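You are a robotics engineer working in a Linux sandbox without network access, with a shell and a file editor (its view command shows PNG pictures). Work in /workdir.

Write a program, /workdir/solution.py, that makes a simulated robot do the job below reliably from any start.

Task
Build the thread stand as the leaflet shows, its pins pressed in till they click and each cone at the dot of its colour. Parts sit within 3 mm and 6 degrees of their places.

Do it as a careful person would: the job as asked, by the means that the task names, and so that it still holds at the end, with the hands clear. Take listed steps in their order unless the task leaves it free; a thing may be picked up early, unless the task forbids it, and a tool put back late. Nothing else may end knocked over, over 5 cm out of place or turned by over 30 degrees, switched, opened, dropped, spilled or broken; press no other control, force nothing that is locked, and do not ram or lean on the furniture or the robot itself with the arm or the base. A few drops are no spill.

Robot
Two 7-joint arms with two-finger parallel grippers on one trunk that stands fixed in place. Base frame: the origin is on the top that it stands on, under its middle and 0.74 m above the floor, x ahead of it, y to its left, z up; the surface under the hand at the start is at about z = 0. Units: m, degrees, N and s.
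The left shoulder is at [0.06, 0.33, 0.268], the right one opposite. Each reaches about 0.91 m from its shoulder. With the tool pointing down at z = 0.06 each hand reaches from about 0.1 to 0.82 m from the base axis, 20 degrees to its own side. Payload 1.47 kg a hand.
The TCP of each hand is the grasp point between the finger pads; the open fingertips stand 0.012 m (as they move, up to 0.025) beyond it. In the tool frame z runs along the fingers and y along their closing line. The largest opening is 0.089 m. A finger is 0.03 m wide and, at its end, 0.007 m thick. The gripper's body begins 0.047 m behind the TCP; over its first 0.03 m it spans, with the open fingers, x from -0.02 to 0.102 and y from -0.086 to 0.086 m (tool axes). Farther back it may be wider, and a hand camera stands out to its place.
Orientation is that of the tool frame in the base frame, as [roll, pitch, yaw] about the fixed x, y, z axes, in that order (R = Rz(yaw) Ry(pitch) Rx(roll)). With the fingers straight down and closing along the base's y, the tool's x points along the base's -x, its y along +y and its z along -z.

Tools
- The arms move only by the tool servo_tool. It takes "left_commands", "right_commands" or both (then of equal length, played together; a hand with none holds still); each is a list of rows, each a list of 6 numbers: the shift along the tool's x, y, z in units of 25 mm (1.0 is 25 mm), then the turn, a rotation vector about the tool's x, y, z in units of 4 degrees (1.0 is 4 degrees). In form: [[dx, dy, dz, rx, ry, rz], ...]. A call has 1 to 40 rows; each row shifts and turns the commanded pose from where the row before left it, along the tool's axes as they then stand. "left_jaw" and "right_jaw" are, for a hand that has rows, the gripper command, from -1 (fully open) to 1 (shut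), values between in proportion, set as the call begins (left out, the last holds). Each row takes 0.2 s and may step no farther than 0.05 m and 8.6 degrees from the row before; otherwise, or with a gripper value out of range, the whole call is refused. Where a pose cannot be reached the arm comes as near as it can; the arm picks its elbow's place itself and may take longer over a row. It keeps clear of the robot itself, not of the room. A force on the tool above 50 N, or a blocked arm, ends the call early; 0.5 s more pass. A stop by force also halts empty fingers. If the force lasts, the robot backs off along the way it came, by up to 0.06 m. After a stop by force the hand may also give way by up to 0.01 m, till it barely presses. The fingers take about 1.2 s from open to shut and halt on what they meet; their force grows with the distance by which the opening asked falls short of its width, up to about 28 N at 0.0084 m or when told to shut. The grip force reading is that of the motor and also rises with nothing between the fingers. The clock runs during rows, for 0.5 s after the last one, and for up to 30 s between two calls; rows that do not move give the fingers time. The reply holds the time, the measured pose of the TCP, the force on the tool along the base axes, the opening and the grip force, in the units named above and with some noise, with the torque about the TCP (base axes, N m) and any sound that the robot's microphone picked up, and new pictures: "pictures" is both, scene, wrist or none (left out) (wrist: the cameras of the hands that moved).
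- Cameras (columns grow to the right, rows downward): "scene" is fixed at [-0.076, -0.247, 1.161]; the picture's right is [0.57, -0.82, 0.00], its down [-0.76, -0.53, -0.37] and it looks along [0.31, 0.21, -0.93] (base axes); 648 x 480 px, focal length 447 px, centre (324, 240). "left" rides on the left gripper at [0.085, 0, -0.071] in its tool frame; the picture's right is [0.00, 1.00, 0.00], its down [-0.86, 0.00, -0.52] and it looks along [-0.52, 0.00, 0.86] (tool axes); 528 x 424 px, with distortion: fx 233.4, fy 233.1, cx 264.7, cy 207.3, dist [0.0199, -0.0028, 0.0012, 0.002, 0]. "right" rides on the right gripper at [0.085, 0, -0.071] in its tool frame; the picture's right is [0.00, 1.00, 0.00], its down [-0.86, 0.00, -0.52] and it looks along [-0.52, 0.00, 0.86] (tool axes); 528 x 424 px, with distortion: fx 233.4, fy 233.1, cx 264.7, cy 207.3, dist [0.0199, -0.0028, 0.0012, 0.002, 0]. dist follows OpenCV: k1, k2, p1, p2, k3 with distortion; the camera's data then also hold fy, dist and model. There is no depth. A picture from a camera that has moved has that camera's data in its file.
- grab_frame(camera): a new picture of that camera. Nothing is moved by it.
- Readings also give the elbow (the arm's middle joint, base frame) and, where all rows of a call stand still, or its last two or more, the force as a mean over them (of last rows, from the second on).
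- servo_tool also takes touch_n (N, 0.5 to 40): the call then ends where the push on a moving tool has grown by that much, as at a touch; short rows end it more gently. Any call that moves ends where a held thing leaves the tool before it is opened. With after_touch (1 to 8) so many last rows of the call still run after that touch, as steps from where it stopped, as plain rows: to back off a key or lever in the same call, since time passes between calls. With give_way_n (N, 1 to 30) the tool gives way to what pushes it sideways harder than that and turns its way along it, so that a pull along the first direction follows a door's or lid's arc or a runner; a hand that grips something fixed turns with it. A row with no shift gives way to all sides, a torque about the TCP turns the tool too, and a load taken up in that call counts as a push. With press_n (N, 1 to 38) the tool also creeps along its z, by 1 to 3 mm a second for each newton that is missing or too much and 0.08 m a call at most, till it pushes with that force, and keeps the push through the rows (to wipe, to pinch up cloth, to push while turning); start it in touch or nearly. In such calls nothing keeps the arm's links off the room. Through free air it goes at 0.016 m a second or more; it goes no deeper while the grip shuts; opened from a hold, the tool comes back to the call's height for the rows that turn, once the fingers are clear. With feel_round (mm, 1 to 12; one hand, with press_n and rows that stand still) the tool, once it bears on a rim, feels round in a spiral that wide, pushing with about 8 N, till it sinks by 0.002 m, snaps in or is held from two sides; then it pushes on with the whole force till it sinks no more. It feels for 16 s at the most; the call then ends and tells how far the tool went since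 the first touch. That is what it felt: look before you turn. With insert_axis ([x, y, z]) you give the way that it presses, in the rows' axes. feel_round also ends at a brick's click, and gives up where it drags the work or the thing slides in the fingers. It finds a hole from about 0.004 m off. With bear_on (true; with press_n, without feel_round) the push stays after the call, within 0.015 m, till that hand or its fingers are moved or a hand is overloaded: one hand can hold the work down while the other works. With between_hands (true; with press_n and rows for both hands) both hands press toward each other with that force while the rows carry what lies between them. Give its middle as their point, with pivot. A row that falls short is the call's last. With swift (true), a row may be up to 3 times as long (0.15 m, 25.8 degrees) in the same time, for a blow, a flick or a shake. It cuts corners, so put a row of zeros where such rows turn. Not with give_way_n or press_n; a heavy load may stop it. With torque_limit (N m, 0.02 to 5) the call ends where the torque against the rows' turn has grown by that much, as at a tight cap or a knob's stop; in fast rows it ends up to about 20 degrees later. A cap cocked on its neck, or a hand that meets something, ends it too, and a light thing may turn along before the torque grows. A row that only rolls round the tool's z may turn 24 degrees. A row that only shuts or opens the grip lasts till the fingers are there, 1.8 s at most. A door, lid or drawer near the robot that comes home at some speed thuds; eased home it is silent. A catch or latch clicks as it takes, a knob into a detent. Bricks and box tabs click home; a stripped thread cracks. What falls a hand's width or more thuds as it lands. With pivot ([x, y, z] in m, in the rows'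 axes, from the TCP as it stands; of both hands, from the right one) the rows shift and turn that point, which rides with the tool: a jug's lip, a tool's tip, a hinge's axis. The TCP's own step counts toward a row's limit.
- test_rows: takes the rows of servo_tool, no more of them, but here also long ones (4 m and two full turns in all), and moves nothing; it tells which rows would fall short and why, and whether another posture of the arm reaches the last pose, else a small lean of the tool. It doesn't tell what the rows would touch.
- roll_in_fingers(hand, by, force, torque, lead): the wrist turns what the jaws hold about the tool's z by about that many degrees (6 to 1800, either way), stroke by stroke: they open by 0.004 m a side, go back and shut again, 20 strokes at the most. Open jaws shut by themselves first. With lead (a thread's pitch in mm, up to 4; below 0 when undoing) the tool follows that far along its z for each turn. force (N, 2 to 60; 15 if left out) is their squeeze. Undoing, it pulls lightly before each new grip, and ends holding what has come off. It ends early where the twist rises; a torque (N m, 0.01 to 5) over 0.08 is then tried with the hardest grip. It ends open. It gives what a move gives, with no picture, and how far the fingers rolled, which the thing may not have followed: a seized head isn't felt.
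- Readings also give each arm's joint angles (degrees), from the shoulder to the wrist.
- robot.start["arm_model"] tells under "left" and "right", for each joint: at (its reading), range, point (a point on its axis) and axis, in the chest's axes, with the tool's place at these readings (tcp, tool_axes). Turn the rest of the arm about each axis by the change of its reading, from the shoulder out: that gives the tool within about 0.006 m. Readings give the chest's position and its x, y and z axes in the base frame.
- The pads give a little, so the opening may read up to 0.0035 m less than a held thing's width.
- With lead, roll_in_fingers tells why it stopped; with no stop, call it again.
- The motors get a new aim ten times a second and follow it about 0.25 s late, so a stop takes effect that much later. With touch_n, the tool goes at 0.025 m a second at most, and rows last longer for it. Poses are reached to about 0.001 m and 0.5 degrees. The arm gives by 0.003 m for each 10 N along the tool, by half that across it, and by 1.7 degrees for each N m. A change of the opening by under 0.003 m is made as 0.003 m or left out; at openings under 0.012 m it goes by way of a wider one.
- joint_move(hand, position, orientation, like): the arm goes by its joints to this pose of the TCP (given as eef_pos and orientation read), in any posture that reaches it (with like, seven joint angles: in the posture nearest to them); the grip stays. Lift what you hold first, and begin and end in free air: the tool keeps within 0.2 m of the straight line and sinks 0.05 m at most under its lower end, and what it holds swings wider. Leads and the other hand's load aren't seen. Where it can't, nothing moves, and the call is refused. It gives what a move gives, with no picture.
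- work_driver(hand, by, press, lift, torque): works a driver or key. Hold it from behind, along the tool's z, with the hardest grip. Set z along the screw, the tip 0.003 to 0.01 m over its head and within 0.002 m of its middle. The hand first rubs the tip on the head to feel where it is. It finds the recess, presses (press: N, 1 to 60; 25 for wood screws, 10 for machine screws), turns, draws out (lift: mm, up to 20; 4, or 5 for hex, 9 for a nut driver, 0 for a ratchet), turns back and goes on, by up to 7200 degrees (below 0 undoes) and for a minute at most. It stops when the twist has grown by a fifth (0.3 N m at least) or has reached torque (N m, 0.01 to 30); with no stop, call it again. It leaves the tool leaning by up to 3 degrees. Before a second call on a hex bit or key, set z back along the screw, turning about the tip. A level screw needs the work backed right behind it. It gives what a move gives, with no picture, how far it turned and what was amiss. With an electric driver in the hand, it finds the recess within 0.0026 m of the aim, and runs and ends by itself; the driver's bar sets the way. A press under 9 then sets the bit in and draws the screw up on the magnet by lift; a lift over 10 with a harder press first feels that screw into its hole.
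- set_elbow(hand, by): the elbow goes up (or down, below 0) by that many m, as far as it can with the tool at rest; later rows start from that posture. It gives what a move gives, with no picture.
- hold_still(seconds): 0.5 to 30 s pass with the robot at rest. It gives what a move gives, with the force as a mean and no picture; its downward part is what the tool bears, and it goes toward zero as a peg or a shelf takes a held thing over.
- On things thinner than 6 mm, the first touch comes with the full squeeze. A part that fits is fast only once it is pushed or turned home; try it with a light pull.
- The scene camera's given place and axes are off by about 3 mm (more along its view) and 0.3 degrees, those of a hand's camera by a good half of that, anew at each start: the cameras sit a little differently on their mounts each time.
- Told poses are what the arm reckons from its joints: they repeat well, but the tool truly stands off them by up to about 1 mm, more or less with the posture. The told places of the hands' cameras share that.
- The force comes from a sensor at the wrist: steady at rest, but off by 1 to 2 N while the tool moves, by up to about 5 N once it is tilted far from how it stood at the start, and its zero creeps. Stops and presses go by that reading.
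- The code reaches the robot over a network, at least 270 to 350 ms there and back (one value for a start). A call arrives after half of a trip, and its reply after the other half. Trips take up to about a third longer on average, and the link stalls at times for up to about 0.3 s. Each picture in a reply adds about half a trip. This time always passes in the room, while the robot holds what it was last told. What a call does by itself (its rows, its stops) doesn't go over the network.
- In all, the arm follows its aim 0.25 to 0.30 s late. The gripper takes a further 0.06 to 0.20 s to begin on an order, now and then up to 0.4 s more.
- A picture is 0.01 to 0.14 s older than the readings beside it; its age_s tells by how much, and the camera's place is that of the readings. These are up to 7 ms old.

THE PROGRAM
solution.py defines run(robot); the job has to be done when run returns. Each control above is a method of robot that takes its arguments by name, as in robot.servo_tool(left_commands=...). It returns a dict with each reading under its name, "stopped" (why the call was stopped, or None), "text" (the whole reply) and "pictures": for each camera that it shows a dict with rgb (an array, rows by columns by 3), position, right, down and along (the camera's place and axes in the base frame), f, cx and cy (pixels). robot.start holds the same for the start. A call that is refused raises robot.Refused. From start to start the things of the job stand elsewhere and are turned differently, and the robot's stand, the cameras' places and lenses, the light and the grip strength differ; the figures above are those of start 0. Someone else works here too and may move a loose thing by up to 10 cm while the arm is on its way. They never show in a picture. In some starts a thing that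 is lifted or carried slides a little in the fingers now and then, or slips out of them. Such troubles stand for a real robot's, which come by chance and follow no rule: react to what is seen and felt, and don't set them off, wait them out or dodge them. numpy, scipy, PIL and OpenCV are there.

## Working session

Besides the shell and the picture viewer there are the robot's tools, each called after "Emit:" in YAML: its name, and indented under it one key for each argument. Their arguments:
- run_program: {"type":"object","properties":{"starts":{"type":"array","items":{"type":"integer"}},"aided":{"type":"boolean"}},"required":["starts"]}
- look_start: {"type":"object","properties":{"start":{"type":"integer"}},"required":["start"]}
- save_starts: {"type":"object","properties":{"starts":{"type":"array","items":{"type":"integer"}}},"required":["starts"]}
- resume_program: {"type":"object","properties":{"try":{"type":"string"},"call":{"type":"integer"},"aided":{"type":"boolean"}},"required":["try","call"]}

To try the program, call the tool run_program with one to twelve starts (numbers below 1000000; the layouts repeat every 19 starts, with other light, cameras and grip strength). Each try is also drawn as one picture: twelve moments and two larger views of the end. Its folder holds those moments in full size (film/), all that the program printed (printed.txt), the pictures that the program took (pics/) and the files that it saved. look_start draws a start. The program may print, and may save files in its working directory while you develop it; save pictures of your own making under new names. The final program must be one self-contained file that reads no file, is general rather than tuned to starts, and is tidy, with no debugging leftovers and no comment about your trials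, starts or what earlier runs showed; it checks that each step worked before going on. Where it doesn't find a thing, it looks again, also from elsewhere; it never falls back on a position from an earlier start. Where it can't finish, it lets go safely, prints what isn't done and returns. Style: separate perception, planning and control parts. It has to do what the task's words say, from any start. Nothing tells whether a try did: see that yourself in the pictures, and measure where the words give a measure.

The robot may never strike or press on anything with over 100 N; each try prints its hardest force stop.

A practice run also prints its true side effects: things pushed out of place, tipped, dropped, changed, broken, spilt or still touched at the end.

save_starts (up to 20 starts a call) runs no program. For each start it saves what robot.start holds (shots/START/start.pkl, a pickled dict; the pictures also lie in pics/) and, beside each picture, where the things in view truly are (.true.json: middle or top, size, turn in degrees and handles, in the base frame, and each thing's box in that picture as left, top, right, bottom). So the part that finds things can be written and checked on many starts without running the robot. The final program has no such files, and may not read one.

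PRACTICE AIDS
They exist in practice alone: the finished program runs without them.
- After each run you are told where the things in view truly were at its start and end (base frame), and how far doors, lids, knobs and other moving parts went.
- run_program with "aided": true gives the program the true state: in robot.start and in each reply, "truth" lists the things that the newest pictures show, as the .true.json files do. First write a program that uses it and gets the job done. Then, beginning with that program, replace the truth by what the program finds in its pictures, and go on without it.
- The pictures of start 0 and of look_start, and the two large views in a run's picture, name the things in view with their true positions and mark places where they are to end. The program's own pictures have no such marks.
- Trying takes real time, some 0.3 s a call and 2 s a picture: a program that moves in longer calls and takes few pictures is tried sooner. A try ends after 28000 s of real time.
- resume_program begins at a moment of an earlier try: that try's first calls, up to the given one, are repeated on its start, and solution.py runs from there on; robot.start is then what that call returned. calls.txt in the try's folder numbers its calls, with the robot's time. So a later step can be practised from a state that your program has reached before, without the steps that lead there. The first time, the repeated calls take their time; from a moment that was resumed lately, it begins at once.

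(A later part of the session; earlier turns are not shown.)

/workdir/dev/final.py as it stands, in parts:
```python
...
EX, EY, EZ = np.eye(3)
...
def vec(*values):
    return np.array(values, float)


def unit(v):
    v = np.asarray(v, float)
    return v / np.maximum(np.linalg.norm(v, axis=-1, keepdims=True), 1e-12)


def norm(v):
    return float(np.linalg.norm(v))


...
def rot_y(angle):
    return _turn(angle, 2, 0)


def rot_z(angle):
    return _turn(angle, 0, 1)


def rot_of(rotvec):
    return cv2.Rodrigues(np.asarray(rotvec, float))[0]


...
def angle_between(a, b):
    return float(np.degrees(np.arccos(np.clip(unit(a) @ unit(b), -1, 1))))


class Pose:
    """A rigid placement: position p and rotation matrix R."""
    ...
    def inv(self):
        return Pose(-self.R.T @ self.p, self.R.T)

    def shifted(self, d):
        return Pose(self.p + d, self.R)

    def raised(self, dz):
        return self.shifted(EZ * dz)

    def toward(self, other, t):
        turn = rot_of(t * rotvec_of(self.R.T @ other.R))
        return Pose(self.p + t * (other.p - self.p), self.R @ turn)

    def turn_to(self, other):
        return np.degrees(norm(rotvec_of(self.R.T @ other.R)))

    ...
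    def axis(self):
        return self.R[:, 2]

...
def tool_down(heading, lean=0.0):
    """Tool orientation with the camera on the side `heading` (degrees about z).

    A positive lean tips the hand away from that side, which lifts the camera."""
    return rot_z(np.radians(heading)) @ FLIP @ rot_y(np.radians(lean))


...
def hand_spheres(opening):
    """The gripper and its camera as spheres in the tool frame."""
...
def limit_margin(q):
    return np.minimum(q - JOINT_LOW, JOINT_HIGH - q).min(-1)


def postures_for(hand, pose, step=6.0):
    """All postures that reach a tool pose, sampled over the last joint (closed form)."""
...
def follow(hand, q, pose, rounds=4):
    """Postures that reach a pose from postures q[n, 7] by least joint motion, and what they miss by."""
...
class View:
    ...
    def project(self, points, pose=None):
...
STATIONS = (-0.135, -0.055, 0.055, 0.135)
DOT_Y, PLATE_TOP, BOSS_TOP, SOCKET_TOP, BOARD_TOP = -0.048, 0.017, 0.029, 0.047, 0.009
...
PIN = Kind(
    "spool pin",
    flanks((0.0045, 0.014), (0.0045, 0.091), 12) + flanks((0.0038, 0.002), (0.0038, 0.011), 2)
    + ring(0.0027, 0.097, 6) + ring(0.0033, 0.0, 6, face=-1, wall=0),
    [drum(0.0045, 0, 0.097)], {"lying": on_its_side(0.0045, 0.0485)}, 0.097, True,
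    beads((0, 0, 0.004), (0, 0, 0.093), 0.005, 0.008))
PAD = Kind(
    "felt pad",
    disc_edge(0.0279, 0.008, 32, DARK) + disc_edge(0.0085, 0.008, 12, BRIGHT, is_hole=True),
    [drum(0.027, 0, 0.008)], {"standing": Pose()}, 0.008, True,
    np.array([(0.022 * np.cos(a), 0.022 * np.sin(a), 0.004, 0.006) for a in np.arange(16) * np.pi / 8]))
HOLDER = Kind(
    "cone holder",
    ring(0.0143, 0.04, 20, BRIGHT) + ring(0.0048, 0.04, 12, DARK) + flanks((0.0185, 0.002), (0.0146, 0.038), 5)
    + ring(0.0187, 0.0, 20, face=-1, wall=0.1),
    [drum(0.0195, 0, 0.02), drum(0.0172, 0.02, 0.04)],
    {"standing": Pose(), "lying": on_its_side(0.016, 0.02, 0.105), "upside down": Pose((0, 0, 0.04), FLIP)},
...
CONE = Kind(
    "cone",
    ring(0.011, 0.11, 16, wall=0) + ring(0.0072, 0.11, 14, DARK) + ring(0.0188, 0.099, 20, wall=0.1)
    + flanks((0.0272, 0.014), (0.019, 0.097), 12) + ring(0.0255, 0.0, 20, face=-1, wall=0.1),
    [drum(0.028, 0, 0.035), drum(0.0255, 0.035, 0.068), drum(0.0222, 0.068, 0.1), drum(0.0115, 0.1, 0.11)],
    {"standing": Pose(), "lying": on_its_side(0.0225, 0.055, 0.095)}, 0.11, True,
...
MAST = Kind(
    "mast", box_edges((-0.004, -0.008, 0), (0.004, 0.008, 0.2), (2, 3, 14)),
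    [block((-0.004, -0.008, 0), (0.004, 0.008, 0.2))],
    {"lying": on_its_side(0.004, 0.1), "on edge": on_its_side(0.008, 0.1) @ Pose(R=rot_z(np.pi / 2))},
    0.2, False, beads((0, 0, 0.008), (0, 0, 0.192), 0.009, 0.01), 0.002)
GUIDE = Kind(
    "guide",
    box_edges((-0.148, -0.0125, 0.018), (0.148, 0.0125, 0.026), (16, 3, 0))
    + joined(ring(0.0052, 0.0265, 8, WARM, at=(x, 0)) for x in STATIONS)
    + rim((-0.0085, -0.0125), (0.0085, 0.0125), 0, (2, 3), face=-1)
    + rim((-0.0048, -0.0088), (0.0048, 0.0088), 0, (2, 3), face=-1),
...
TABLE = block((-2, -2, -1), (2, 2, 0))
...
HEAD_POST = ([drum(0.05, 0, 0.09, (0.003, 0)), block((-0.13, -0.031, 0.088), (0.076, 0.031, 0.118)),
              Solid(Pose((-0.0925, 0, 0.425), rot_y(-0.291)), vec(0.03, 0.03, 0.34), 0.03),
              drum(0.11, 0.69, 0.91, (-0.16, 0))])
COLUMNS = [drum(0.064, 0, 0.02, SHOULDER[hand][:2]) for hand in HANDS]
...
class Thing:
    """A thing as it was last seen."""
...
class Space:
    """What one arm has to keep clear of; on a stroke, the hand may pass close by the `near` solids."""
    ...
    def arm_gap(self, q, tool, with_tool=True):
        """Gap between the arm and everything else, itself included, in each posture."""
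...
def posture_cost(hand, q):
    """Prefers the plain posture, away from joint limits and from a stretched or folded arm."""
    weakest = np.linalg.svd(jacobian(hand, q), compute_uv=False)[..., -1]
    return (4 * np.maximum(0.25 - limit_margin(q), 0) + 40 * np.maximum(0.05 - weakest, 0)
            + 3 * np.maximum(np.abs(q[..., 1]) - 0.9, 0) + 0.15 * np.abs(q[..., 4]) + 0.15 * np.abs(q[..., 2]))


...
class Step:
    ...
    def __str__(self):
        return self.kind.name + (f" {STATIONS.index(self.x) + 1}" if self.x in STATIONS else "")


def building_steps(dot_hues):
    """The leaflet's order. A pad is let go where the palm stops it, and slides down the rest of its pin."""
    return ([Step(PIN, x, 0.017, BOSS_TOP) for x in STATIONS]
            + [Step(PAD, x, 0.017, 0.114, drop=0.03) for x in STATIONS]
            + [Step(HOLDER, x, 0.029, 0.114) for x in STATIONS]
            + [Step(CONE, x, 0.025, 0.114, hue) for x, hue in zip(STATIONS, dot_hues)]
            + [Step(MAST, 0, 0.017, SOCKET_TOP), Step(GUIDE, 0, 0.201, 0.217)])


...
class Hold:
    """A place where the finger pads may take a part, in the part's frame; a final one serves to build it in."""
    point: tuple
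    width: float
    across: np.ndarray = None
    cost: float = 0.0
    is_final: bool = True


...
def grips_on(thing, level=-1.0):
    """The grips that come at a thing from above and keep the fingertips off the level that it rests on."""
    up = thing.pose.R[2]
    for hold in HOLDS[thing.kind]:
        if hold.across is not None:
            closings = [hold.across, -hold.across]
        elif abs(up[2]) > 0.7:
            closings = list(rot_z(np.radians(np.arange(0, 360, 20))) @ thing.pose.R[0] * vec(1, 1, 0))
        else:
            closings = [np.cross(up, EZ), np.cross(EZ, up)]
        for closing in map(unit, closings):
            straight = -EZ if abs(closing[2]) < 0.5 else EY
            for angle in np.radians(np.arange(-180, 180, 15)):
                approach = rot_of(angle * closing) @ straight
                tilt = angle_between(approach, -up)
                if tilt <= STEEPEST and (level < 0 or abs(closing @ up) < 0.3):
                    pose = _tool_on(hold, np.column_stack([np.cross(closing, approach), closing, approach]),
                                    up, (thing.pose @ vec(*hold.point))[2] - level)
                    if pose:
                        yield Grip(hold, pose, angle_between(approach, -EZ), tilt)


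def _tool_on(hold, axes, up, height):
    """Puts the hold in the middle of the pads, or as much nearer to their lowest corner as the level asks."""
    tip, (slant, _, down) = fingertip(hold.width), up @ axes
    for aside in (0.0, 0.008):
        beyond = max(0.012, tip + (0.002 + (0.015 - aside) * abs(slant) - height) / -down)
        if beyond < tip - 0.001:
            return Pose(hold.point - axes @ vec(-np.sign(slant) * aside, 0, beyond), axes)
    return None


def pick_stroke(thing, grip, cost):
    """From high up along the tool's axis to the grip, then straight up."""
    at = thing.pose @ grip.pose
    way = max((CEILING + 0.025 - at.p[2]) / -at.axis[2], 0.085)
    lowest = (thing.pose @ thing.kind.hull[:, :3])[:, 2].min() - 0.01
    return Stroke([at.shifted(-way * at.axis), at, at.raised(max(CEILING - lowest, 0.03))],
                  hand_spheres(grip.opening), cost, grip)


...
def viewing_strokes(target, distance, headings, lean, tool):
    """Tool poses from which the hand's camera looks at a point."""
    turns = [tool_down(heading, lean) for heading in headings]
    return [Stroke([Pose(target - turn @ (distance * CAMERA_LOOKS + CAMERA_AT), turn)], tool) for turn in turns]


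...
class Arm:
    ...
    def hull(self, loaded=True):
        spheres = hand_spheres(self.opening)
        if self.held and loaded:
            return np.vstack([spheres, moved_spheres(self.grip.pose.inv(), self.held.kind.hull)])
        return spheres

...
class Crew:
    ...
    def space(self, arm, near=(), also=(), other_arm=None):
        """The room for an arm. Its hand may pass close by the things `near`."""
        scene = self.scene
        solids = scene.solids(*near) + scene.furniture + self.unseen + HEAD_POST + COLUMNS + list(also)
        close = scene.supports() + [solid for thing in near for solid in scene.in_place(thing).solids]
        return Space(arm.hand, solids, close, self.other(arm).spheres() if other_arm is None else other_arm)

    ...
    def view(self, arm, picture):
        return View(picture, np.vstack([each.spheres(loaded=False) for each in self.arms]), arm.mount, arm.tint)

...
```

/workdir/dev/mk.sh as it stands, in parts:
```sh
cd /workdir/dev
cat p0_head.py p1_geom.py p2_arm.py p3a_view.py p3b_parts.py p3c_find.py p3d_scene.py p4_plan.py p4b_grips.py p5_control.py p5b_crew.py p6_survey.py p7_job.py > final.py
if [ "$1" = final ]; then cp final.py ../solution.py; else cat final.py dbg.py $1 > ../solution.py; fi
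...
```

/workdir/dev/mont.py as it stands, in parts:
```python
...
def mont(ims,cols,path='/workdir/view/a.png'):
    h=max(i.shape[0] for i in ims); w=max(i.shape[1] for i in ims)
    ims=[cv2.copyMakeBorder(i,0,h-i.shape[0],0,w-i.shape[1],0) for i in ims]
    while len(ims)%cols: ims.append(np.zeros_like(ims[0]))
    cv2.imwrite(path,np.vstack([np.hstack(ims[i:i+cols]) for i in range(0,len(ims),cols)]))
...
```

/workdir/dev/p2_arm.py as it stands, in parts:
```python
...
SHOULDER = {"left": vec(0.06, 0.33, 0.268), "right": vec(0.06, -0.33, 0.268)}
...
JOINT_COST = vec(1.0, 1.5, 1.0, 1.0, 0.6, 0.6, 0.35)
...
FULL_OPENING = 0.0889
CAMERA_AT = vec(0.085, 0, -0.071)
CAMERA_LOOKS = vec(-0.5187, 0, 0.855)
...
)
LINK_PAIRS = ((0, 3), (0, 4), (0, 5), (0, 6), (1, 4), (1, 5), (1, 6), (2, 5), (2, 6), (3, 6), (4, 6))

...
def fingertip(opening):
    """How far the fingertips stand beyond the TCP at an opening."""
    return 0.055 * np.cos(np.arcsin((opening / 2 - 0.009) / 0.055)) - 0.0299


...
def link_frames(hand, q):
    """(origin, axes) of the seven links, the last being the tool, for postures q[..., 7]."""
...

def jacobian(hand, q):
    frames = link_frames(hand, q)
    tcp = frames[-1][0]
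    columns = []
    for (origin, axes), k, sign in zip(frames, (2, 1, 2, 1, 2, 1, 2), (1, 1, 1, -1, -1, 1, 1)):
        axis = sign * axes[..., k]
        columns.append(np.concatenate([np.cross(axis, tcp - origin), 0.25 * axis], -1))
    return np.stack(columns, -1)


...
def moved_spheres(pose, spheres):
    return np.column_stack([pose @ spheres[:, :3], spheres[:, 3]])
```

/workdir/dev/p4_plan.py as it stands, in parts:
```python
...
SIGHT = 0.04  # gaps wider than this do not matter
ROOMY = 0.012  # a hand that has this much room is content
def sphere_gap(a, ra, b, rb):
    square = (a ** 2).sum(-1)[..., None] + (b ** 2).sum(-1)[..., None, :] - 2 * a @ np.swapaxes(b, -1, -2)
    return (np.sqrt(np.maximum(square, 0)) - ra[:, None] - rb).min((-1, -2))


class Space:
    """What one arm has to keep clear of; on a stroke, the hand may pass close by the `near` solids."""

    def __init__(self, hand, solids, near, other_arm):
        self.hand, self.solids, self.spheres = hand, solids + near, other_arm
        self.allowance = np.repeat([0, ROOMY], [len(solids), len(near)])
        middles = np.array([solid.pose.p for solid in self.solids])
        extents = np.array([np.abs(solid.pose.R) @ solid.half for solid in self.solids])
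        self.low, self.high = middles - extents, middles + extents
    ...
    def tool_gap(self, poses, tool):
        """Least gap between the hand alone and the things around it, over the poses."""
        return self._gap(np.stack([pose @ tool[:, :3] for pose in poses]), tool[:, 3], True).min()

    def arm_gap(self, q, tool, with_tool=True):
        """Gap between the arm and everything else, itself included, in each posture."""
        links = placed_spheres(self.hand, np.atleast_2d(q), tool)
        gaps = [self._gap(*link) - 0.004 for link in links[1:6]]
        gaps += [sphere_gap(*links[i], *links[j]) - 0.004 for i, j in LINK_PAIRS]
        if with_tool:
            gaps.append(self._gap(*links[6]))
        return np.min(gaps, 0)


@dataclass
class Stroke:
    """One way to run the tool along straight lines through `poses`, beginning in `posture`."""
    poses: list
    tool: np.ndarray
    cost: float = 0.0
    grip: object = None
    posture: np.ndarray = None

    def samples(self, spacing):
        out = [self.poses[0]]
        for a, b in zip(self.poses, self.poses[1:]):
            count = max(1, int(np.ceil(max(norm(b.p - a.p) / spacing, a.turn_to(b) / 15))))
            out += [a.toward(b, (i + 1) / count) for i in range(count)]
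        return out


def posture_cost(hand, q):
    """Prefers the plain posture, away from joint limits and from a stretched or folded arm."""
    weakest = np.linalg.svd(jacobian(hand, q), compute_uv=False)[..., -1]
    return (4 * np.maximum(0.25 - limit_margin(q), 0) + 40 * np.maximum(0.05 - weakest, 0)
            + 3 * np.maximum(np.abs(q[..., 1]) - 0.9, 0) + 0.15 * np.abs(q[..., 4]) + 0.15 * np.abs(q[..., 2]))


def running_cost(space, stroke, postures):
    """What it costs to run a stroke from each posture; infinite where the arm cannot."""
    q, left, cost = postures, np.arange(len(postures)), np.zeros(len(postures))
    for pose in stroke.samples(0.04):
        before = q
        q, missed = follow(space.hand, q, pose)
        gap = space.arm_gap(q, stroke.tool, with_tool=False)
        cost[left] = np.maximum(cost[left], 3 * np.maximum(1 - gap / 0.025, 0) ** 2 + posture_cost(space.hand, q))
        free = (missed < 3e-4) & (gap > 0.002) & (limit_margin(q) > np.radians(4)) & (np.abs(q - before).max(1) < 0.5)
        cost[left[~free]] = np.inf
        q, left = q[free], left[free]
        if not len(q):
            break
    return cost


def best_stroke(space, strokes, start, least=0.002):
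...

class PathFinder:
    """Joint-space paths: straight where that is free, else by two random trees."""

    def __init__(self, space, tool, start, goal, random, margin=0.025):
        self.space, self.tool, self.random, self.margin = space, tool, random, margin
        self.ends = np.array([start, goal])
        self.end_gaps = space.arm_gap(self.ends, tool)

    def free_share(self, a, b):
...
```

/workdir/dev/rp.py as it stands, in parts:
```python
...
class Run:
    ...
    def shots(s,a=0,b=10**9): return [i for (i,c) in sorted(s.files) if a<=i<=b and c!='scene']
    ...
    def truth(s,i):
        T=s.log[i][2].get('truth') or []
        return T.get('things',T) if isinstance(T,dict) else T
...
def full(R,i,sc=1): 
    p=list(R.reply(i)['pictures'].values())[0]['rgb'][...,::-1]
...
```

```bash
cd /workdir/dev; ./py <<'E'
R=Run('013_start42'); S=R.shots(103,125); print(S)
print([(t['centre'],t['yaw'],t['tilt']) for t in R.truth(S[0]) if 'pin' in t['name']])
ims=[]
for i in S[:6]:
    v=R.view(i); im=full(R,i,0.8); uv=v.project(vec(0.52,0.019,0.005))*0.8; cv2.circle(im,tuple(uv.astype(int).tolist()),30,(0,0,255),1); ims.append(im)
mont(ims,3)
E
```

```text
[105, 107, 109, 111, 113, 115, 119, 122]
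[([0.52, 0.019, 0.005], 10.0, 90)]
```

View /workdir/view/a.png

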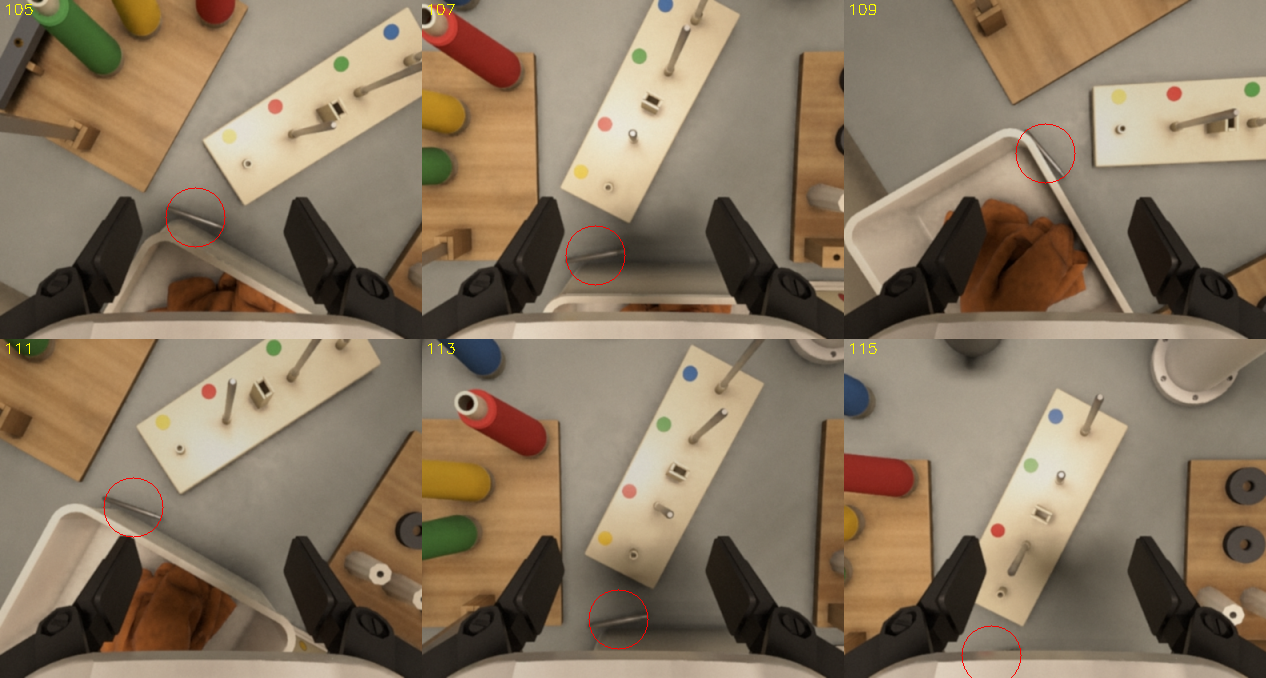

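```bash
cd /workdir
cd dev; ./py <<'E'
rng=np.random.default_rng(0)
sp=Space('left',[TABLE]+HEAD_POST+COLUMNS,[],np.zeros((0,4))); tool=hand_spheres(0.072)
for r in (0.141,0.152,0.19,0.2,0.22):
    at=Pose(vec(0.06+r,0.33,0.033),tool_down(0))
    Q=postures_for('left',at); c=posture_cost('left',Q); q=Q; ok=np.ones(len(Q),bool); tr=[Q]
    for z in np.arange(0.02,0.141,0.02):
        b=q; q,m=follow('left',q,at.raised(z)); ok&=(m<3e-4)&(sp.arm_gap(q,tool,False)>0.002)&(limit_margin(q)>0.07)&(np.abs(q-b).max(1)<0.5); c=np.maximum(c,posture_cost('left',q)); tr.append(q)
    print('r',r,len(Q),ok.sum())
    for k in np.argsort(np.where(ok,c,99))[:5:2]:
        out=[]
        for lev in (7,3):
            q,_=follow('left',tr[lev][k]+rng.normal(size=(30,7))*0.035,at.raised(0.02*lev))
            for z in np.arange(0.02*lev-0.005,-0.001,-0.005): q,m=follow('left',q,at.raised(z))
            out.append(f'dev {np.degrees(np.abs(q-Q[k]).max()):.0f} miss {m.max()*1e3:.1f}')
        print('   ',round(c[k],2),np.degrees(Q[k]).round(),np.degrees(tr[7][k]).round(),out)
E
```

```text
r 0.141 56 9
    1.45 [ -49.  -11.   40.   14. -162.  -24.  154.] [ -45.  -39.   26.   23. -161.  -60.  147.] ['dev 4 miss 0.0', 'dev 4 miss 0.0']
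    1.65 [ -40.  -10.   33.   15. -166.  -23.  160.] [ -38.  -37.   23.   23. -164.  -59.  152.] ['dev 6 miss 0.0', 'dev 3 miss 0.0']
    1.81 [ -30.   -9.   25.   15. -170.  -23.  166.] [ -29.  -35.   18.   24. -168.  -58.  159.] ['dev 5 miss 0.0', 'dev 3 miss 0.0']
r 0.152 58 6
    1.82 [ -48.   -9.   42.   17. -166.  -24.  160.] [ -45.  -36.   28.   25. -161.  -59.  148.] ['dev 6 miss 0.0', 'dev 6 miss 0.0']
    1.94 [ -38.   -7.   33.   17. -170.  -23.  166.] [ -36.  -34.   23.   25. -165.  -58.  155.] ['dev 5 miss 0.0', 'dev 5 miss 0.0']
    2.19 [-138.    8.  144.   17.  169.  -23. -164.] [-140.   35.  155.   25.  164.  -58. -153.] ['dev 6 miss 0.0', 'dev 5 miss 0.0']
r 0.19 54 5
    0.79 [-100.  -44.   80.   15. -114.  -48.  100.] [ -89.  -57.   52.   26. -136.  -75.  112.] ['dev 4 miss 0.1', 'dev 3 miss 0.1']
    1.09 [-79.  47.  99.  15. 111. -51. -98.] [ -89.   59.  127.   26.  135.  -77. -110.] ['dev 4 miss 0.1', 'dev 3 miss 0.1']
    1.82 [-77.  62.  97.  13. 104. -64. -92.] [ -82.   69.  126.   25.  131.  -84. -101.] ['dev 4 miss 0.1', 'dev 3 miss 0.1']
r 0.2 56 12
    0.53 [-101.  -37.   82.   18. -118.  -43.  106.] [ -87.  -51.   54.   29. -138.  -71.  118.] ['dev 4 miss 0.1', 'dev 4 miss 0.1']
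    0.69 [  79.   37.  -98.   18. -118.  -43.  106.] [  93.   51. -126.   29. -138.  -71.  118.] ['dev 5 miss 0.1', 'dev 4 miss 0.1']
    0.78 [-102.  -46.   83.   17. -112.  -50.  100.] [ -91.  -57.   55.   28. -135.  -75.  112.] ['dev 5 miss 0.1', 'dev 4 miss 0.1']
r 0.22 70 34
    0.53 [-105.  -40.   87.   22. -116.  -46.  106.] [ -90.  -51.   58.   33. -136.  -72.  119.] ['dev 5 miss 0.0', 'dev 3 miss 0.0']
    0.55 [-105.  -33.   88.   23. -122.  -40.  112.] [ -86.  -45.   57.   33. -140.  -68.  124.] ['dev 4 miss 0.0', 'dev 4 miss 0.0']
    0.56 [ 106.  -30.  -89.   24.  126.  -38. -116.] [  84.  -42.  -57.   34.  142.  -66. -127.] ['dev 6 miss 0.0', 'dev 5 miss 0.0']
```

```bash
cd /workdir/dev; mkdir -p old3 && cp p*.py trace.py old3/ && python3 - <<'E'
from ed import *
# ---------------- robot model
sub('p2_arm.py','LINK_PAIRS = ((0, 3), (0, 4), (0, 5), (0, 6), (1, 4), (1, 5), (1, 6), (2, 5), (2, 6), (3, 6), (4, 6))',
'''# Pairs of links that can meet, and the room that the robot keeps between them.
LINK_PAIRS = {(0, 3): 0.014, (0, 4): 0.014, (0, 5): 0.02, (0, 6): 0.022, (1, 4): 0.014, (1, 5): 0.014,
              (1, 6): 0.014, (2, 5): 0.014, (2, 6): 0.014, (3, 6): 0.014, (4, 6): 0.014}''')
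sub('p2_arm.py','def jacobian(hand, q):','''def postures_alike(hand, a, b):
    """Whether two postures put the arm in the same place, whatever their joint angles."""
    (_, _, elbows, _, wrists, _, tools) = link_frames(hand, np.array([a, b]))
    apart = [norm(origins[0] - origins[1]) for origins, _ in (elbows, wrists, tools)]
    return max(apart[:2]) < 0.03 and apart[2] < 0.003 and np.abs(tools[1][0] - tools[1][1]).max() < 0.03


def jacobian(hand, q):''')
# ---------------- planner
sub('p4_plan.py','''        gaps += [sphere_gap(*links[i], *links[j]) - 0.004 for i, j in LINK_PAIRS]''',
'''        gaps += [np.minimum(sphere_gap(*links[i], *links[j]) - room, SIGHT) for (i, j), room in LINK_PAIRS.items()]''')
sub('p4_plan.py','''class Space:''','''def gap_between(a, b):
    return float(sphere_gap(a[:, :3], a[:, 3], b[:, :3], b[:, 3]))


class Space:''')
cut('p4_plan.py','@dataclass\nclass Stroke:','class PathFinder:','''@dataclass
class Stroke:
    """One way to run the tool along straight lines through `poses`; its work is done at the second one.

    Once planned, it has the arm's postures at its beginning and at its work."""
    poses: list
    tool: np.ndarray
    cost: float = 0.0
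    grip: object = None
    postures: tuple = ()

    @property
    def work(self):
        return self.poses[:2][-1]


def samples_along(poses):
    out = [poses[0]]
    for a, b in zip(poses, poses[1:]):
        count = int(np.ceil(max(norm(b.p - a.p) / 0.012, a.turn_to(b) / 5)))
        out += [a.toward(b, (i + 1) / count) for i in range(count)]
    return out


def posture_cost(hand, q):
    """Prefers the plain posture, away from joint limits and from a stretched or folded arm."""
    weakest = np.linalg.svd(jacobian(hand, q), compute_uv=False)[..., -1]
    return (4 * np.maximum(0.25 - limit_margin(q), 0) + 40 * np.maximum(0.05 - weakest, 0)
            + 3 * np.maximum(np.abs(q[..., 1]) - 0.9, 0) + 0.15 * np.abs(q[..., 4]) + 0.15 * np.abs(q[..., 2]))


def run_along(space, poses, tool, postures, caution=1.0):
    """What it costs to run the tool through the poses from each posture, and where the arm ends.

    The cost is infinite where the arm cannot."""
    q, left, costs, ends = postures, np.arange(len(postures)), np.zeros(len(postures)), postures.copy()
    samples = samples_along(poses)
    for index, pose in enumerate(samples):
        if not len(q):
            break
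        before = q
        q, missed = follow(space.hand, q, pose, 2)
        free = (missed < 5e-4) & (limit_margin(q) > 0.07 * caution) & (np.abs(q - before).max(1) < 0.3 - 0.1 * caution)
        if index % 3 == 0 or index == len(samples) - 1:
            gap = space.arm_gap(q, tool, with_tool=False)
            free &= gap > 0.005 * caution - 0.003
            costs[left] = np.maximum(costs[left], 3 * np.maximum(1 - gap / 0.025, 0) ** 2 + posture_cost(space.hand, q))
        costs[left[~free]] = np.inf
        q, left = q[free], left[free]
    ends[left] = q
    return costs, ends


def with_best_posture(space, stroke, postures, start):
    """The stroke in the cheapest of the postures for its work, and with that added to its cost."""
    costs, entries = run_along(space, stroke.poses[1::-1], stroke.tool, postures)
    free = np.isfinite(costs)
    if len(stroke.poses) > 2:
        costs[free] = np.maximum(costs[free], run_along(space, stroke.poses[1:], stroke.tool, postures[free])[0])
    costs += travel_cost(start, entries) + 4 * np.maximum(0.12 - np.abs(entries[:, 1]), 0)
    best = costs.argmin()
    return replace(stroke, cost=stroke.cost + costs[best], postures=(entries[best], postures[best]))


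def travel_cost(start, postures):
    return 0.4 * np.linalg.norm((postures - start) * JOINT_COST, axis=1)


def best_stroke(space, strokes, start, least=0.002):
    """The cheapest of the strokes that the whole arm can run freely, or None."""
    best = Stroke([], None, np.inf)
    for tier, group in itertools.groupby(sorted(strokes, key=lambda s: s.cost), lambda s: int(s.cost)):
        if tier + 0.5 > best.cost:
            break
        options = []
        for stroke in group:
            postures = postures_for(space.hand, stroke.work)
            gap = space.tool_gap(samples_along(stroke.poses), stroke.tool) if len(postures) else -1
            if gap >= least:
                stroke = replace(stroke, cost=stroke.cost + 3 * max(1 - gap / ROOMY, 0))
                hopes = stroke.cost + posture_cost(space.hand, postures) + 0.7 * travel_cost(start, postures)
                options.append((stroke, postures, hopes))
        for stroke, postures, hopes in sorted(options, key=lambda option: option[2].min()):
            if hopes.min() < best.cost:
                best = min(best, with_best_posture(space, stroke, postures[hopes < best.cost], start), key=lambda s: s.cost)
    return best if best.poses else None


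''')
E
cat > p4b_grips.py <<'E'
# =====================================================================================
# Planning: the building steps, grips and strokes
# =====================================================================================

CEILING = 0.145  # nothing but the mast and the guide on it reaches this height
STEEPEST = 62  # degrees between the tool and straight down
MEETING_POINTS = (vec(0.36, 0, 0.27), vec(0.3, 0.05, 0.36), vec(0.4, -0.05, 0.42))


@dataclass
class Step:
    """One part's place on the base: its foot's height when seated, and when it first meets its `host`.

    A part with a `drop` is let go that far above its seat."""
    kind: Kind
    x: float
    seat: float
    mouth: float
    host: Kind = None
    hue: float = None
    drop: float = 0.0

    @property
    def depth(self):
        return self.mouth - self.seat - self.drop

    def pose(self, turn=0.0):
        return Pose((self.x, 0, self.seat), rot_z(turn))

    def __str__(self):
        return self.kind.name + (f" {STATIONS.index(self.x) + 1}" if self.x in STATIONS else "")


def building_steps(dot_hues):
    """The leaflet's order. A pad is let go where the palm stops it, and slides down the rest of its pin."""
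    return ([Step(PIN, x, 0.017, BOSS_TOP) for x in STATIONS]
            + [Step(PAD, x, 0.017, 0.114, PIN, drop=0.03) for x in STATIONS]
            + [Step(HOLDER, x, 0.029, 0.114, PIN) for x in STATIONS]
            + [Step(CONE, x, 0.025, 0.114, PIN, hue) for x, hue in zip(STATIONS, dot_hues)]
            + [Step(MAST, 0, 0.017, SOCKET_TOP), Step(GUIDE, 0, 0.201, 0.217, MAST)])


@dataclass(eq=False)
class Hold:
    """A place where the finger pads may take a part, in the part's frame; a final one serves to build it in."""
    point: tuple
    width: float
    across: np.ndarray = None
    cost: float = 0.0
    is_final: bool = True


HOLDS = {
    PIN: [Hold((0, 0, 0.052), 0.009), Hold((0, 0, 0.075), 0.009, cost=1)]
         + [Hold((0, 0, z), 0.009, is_final=False) for z in (0.016, 0.032)],
    PAD: [Hold((0, 0, 0.004), 0.054)],
    HOLDER: [Hold((0, 0, 0.029), 0.033), Hold((0, 0, 0.02), 0.034, cost=1)],
    CONE: [Hold((0, 0, 0.082), 0.042), Hold((0, 0, 0.066), 0.046, cost=1), Hold((0, 0, 0.035), 0.052, is_final=False)],
    MAST: [Hold((0, 0, 0.158), 0.008, EX), Hold((0, 0, 0.158), 0.016, EY, 1)]
          + [Hold((0, 0, z), width, across, cost, False)
             for z, cost in ((0.1, 0), (0.05, 1)) for width, across in ((0.008, EX), (0.016, EY))],
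    GUIDE: [Hold((0, 0, 0.024), 0.025, EY)]
           + [Hold((side * x, 0, 0.022), width, across, cost, False) for side in (-1, 1)
              for x, cost in ((0.045, 0), (0.09, 2)) for width, across in ((0.025, EY), (0.008, EZ))]}


@dataclass
class Grip:
    """The tool's pose in a part's frame."""
    hold: Hold
    pose: Pose

    @property
    def opening(self):
        return min(self.hold.width + 0.018, FULL_OPENING)

    @property
    def lean(self):
        """Degrees between the tool and straight down while the part is built in."""
        return angle_between(self.pose.axis, -EZ)

    @property
    def is_final(self):
        return self.hold.is_final and self.lean < 55

    @property
    def spheres(self):
        return moved_spheres(self.pose, hand_spheres(self.opening))


def grips_on(thing, level=-1.0):
    """The grips that come at a thing from above and keep the fingertips off the level that it rests on."""
    up = thing.pose.R[2]
    for hold in HOLDS[thing.kind]:
        if hold.across is not None:
            closings = [hold.across, -hold.across]
        elif abs(up[2]) > 0.7:
            closings = list(rot_z(np.radians(np.arange(0, 360, 20))) @ thing.pose.R[0] * vec(1, 1, 0))
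        else:
            closings = [np.cross(up, EZ), np.cross(EZ, up)]
        for closing in map(unit, closings):
            straight = -EZ if abs(closing[2]) < 0.5 else EY
            for angle in np.radians(np.arange(-180, 180, 15)):
                approach = rot_of(angle * closing) @ straight
                if angle_between(approach, -up) <= STEEPEST and abs(closing @ up) < 0.4:
                    pose = _tool_on(hold, np.column_stack([np.cross(closing, approach), closing, approach]),
                                    up, (thing.pose @ vec(*hold.point))[2] - level)
                    if pose:
                        yield Grip(hold, pose)


def _tool_on(hold, axes, up, height):
    """Puts the hold in the middle of the pads, or as much nearer to their lowest corner as the level asks."""
    tip, (slant, _, down) = fingertip(hold.width), up @ axes
    for aside in (0.0, 0.008):
        beyond = max(0.012, tip + (0.0015 + (0.015 - aside) * abs(slant) - height) / -down)
        if beyond < tip - 0.0025:
            return Pose(hold.point - axes @ vec(-np.sign(slant) * aside, 0, beyond), axes)
    return None


def takeovers(kind, grip):
    """The final grips, best first, with which the other hand can take a part that is held so."""
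    held = grip.spheres
    finals = [other for other in grips_on(Thing(kind, Pose())) if other.is_final
              and 20 < angle_between(other.pose.axis, grip.pose.axis) < 140
              and norm(vec(*other.hold.point) - grip.hold.point) > 0.03]
    for other in sorted(finals, key=takeover_cost(grip)):
        if gap_between(other.spheres, held) > 0.009:
            yield other


def takeover_cost(grip):
    return lambda other: (other.hold.cost + other.lean / 12
                          + max(angle_between(other.pose.axis, grip.pose.axis) - 100, 0) / 8)


def rests_within_reach(kind, grip):
    """(rank, name, pose) of each way to put a part down from a grip with the tool not too flat."""
    closing = grip.pose.R[:, 1]
    rolls = np.arctan2(closing[0], closing[1]) * kind.is_round + vec(0, np.pi)
    for rank, (name, rest) in enumerate(kind.rests.items()):
        for pose in (rest @ Pose(R=rot_z(roll)) for roll in rolls):
            tool = pose @ grip.pose
            if angle_between(tool.axis, -EZ) <= STEEPEST and abs(tool.R[2, 1]) < 0.3:
                yield rank, name, pose


def grip_cost(thing, grip):
    """What a grip costs, with the hand-over or the putting down that it calls for."""
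    cost = grip.hold.cost + angle_between(thing.pose.R @ grip.pose.axis, -EZ) / 20
    if grip.is_final:
        return cost + grip.lean / 15
    other = next(takeovers(thing.kind, grip), None)
    if other:
        return cost + 4 + takeover_cost(grip)(other)
    return cost + 10 + 3 * min((rank for rank, _, _ in rests_within_reach(thing.kind, grip)), default=3)


def pick_stroke(thing, grip, cost=0.0):
    """From high up along the tool's axis to the grip, then straight up."""
    at = thing.pose @ grip.pose
    way = max((CEILING + 0.025 - at.p[2]) / -at.axis[2], 0.085)
    lowest = (thing.pose @ thing.kind.hull[:, :3])[:, 2].min() - 0.01
    return Stroke([at.shifted(-way * at.axis), at, at.raised(max(CEILING - lowest, 0.03))],
                  hand_spheres(grip.opening), cost, grip)


def retreat_from(at):
    """Back along the tool's axis, then up."""
    clear = at.shifted(-0.06 * at.axis)
    return [clear, clear.raised(max(CEILING + 0.03 - clear.p[2], 0.02))]


def put_stroke(goal, grip, rise, cost=0.0):
    """From above down to where the held part stands at `goal`, and away."""
    at = goal @ grip.pose
    return Stroke([at.raised(rise), at, *retreat_from(at)], hand_spheres(grip.opening), cost, grip)


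def building_strokes(base, step, grip):
    rise = max(CEILING, step.mouth + 0.04) - step.seat - step.drop
    turns = np.radians(np.arange(0, 360, 20 if step.kind.is_round else 180))
    return [put_stroke((base @ step.pose(turn)).raised(step.drop), grip, rise) for turn in turns]


def resting_strokes(spots, kind, grip):
    """Strokes that put a held part down on one of the spots, at best the way up in which it is built in."""
    return [put_stroke(Pose(spot + 0.003 * EZ, rot_z(turn)) @ pose, grip, CEILING - spot[2], 3 * rank + 0.5 * order)
            for rank, _, pose in rests_within_reach(kind, grip) for order, spot in enumerate(spots)
            for turn in np.radians(np.arange(0, 360, 30))]


def meeting_strokes(giver, kind, grip):
    """Pairs of strokes, best first, in which the hands stand in a V and pass a part from one to the other."""
    across = -np.sign(SHOULDER[giver][1]) * EY
    for other in itertools.islice(takeovers(kind, grip), 12):
        down, over = unit(grip.pose.axis + other.pose.axis), unit(grip.pose.axis - other.pose.axis)
        in_part = Pose(grip.hold.point, np.column_stack([np.cross(over, down), over, down]))
        for point, turn in itertools.product(MEETING_POINTS, np.radians([0, -35, 35])):
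            part = Pose(point, rot_z(turn) @ np.column_stack([np.cross(across, -EZ), across, -EZ])) @ in_part.inv()
            give, take = part @ grip.pose, part @ other.pose
            yield (Stroke([give, give, give.shifted(-0.08 * give.axis)], None, 0.0, grip),
                   Stroke([take.shifted(-0.11 * take.axis), take], hand_spheres(other.opening), 0.0, other))


def viewing_strokes(target, distance, headings, lean, tool, cost=0.0):
    """Tool poses from which the hand's camera looks at a point."""
    turns = [tool_down(heading, lean) for heading in headings]
    return [Stroke([Pose(target - turn @ (distance * CAMERA_LOOKS + CAMERA_AT), turn)], tool, cost) for turn in turns]


def watching_strokes(target, eye, is_hidden, tool):
    """Tool poses whose camera sees a point from the side, across the line of sight from another `eye`."""
    turns = [(tool_down(heading, lean), lean) for heading in range(0, 360, 30) for lean in (5, 28, 50)]
    strokes = []
    for side, slope, distance in itertools.product(range(0, 360, 30), (38, 53), (0.26, 0.34)):
        camera = target + distance * rot_z(np.radians(side)) @ rot_y(np.radians(-slope)) @ EX
        parallax = norm(np.cross(unit(camera - target), unit(eye - target)))
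        if parallax > 0.5 and not is_hidden(camera):
            for turn, lean in turns:
                sight = turn.T @ unit(target - camera)
                off_centre = angle_between(sight, CAMERA_LOOKS)
                if off_centre < 33 and sight[0] < -0.0 - 0.0 and sight[0] > -0.65:
                    cost = 4 * (1 - parallax) + 8 * (distance - 0.26) + off_centre / 60 + lean / 80
                    strokes.append(Stroke([Pose(camera - turn @ CAMERA_AT, turn)], tool, cost))
    return strokes


def parking_strokes(hand, tool, busy):
    """Places above the things and around the own shoulder, at best far from a `busy` point."""
    spots = [SHOULDER[hand] + vec(0.36 * np.cos(a), 0.36 * np.sin(a), 0.12) for a in np.radians(range(-80, 81, 20))]
    return [Stroke([Pose(spot, tool_down(heading))], tool, 10 * max(0.5 - norm((spot - busy)[:2]), 0))
            for spot in spots for heading in range(0, 360, 60)]
E
sed -i 's/if off_centre < 33 and sight\[0\] < -0.0 - 0.0 and sight\[0\] > -0.65:/if off_centre < 33 and sight[0] > -0.65:/' p4b_grips.py; cat ed.py
```

```text
def sub(f,*pairs):
    f='/workdir/dev/'+f; s=open(f).read()
    for a,b in zip(pairs[::2],pairs[1::2]):
        assert a in s,(f,a); s=s.replace(a,b)
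    open(f,'w').write(s)
def cut(f,a,b,new):
    f='/workdir/dev/'+f; s=open(f).read(); i=s.index(a); j=s.index(b,i+1) if b else len(s)
    open(f,'w').write(s[:i]+new+s[j:])
```

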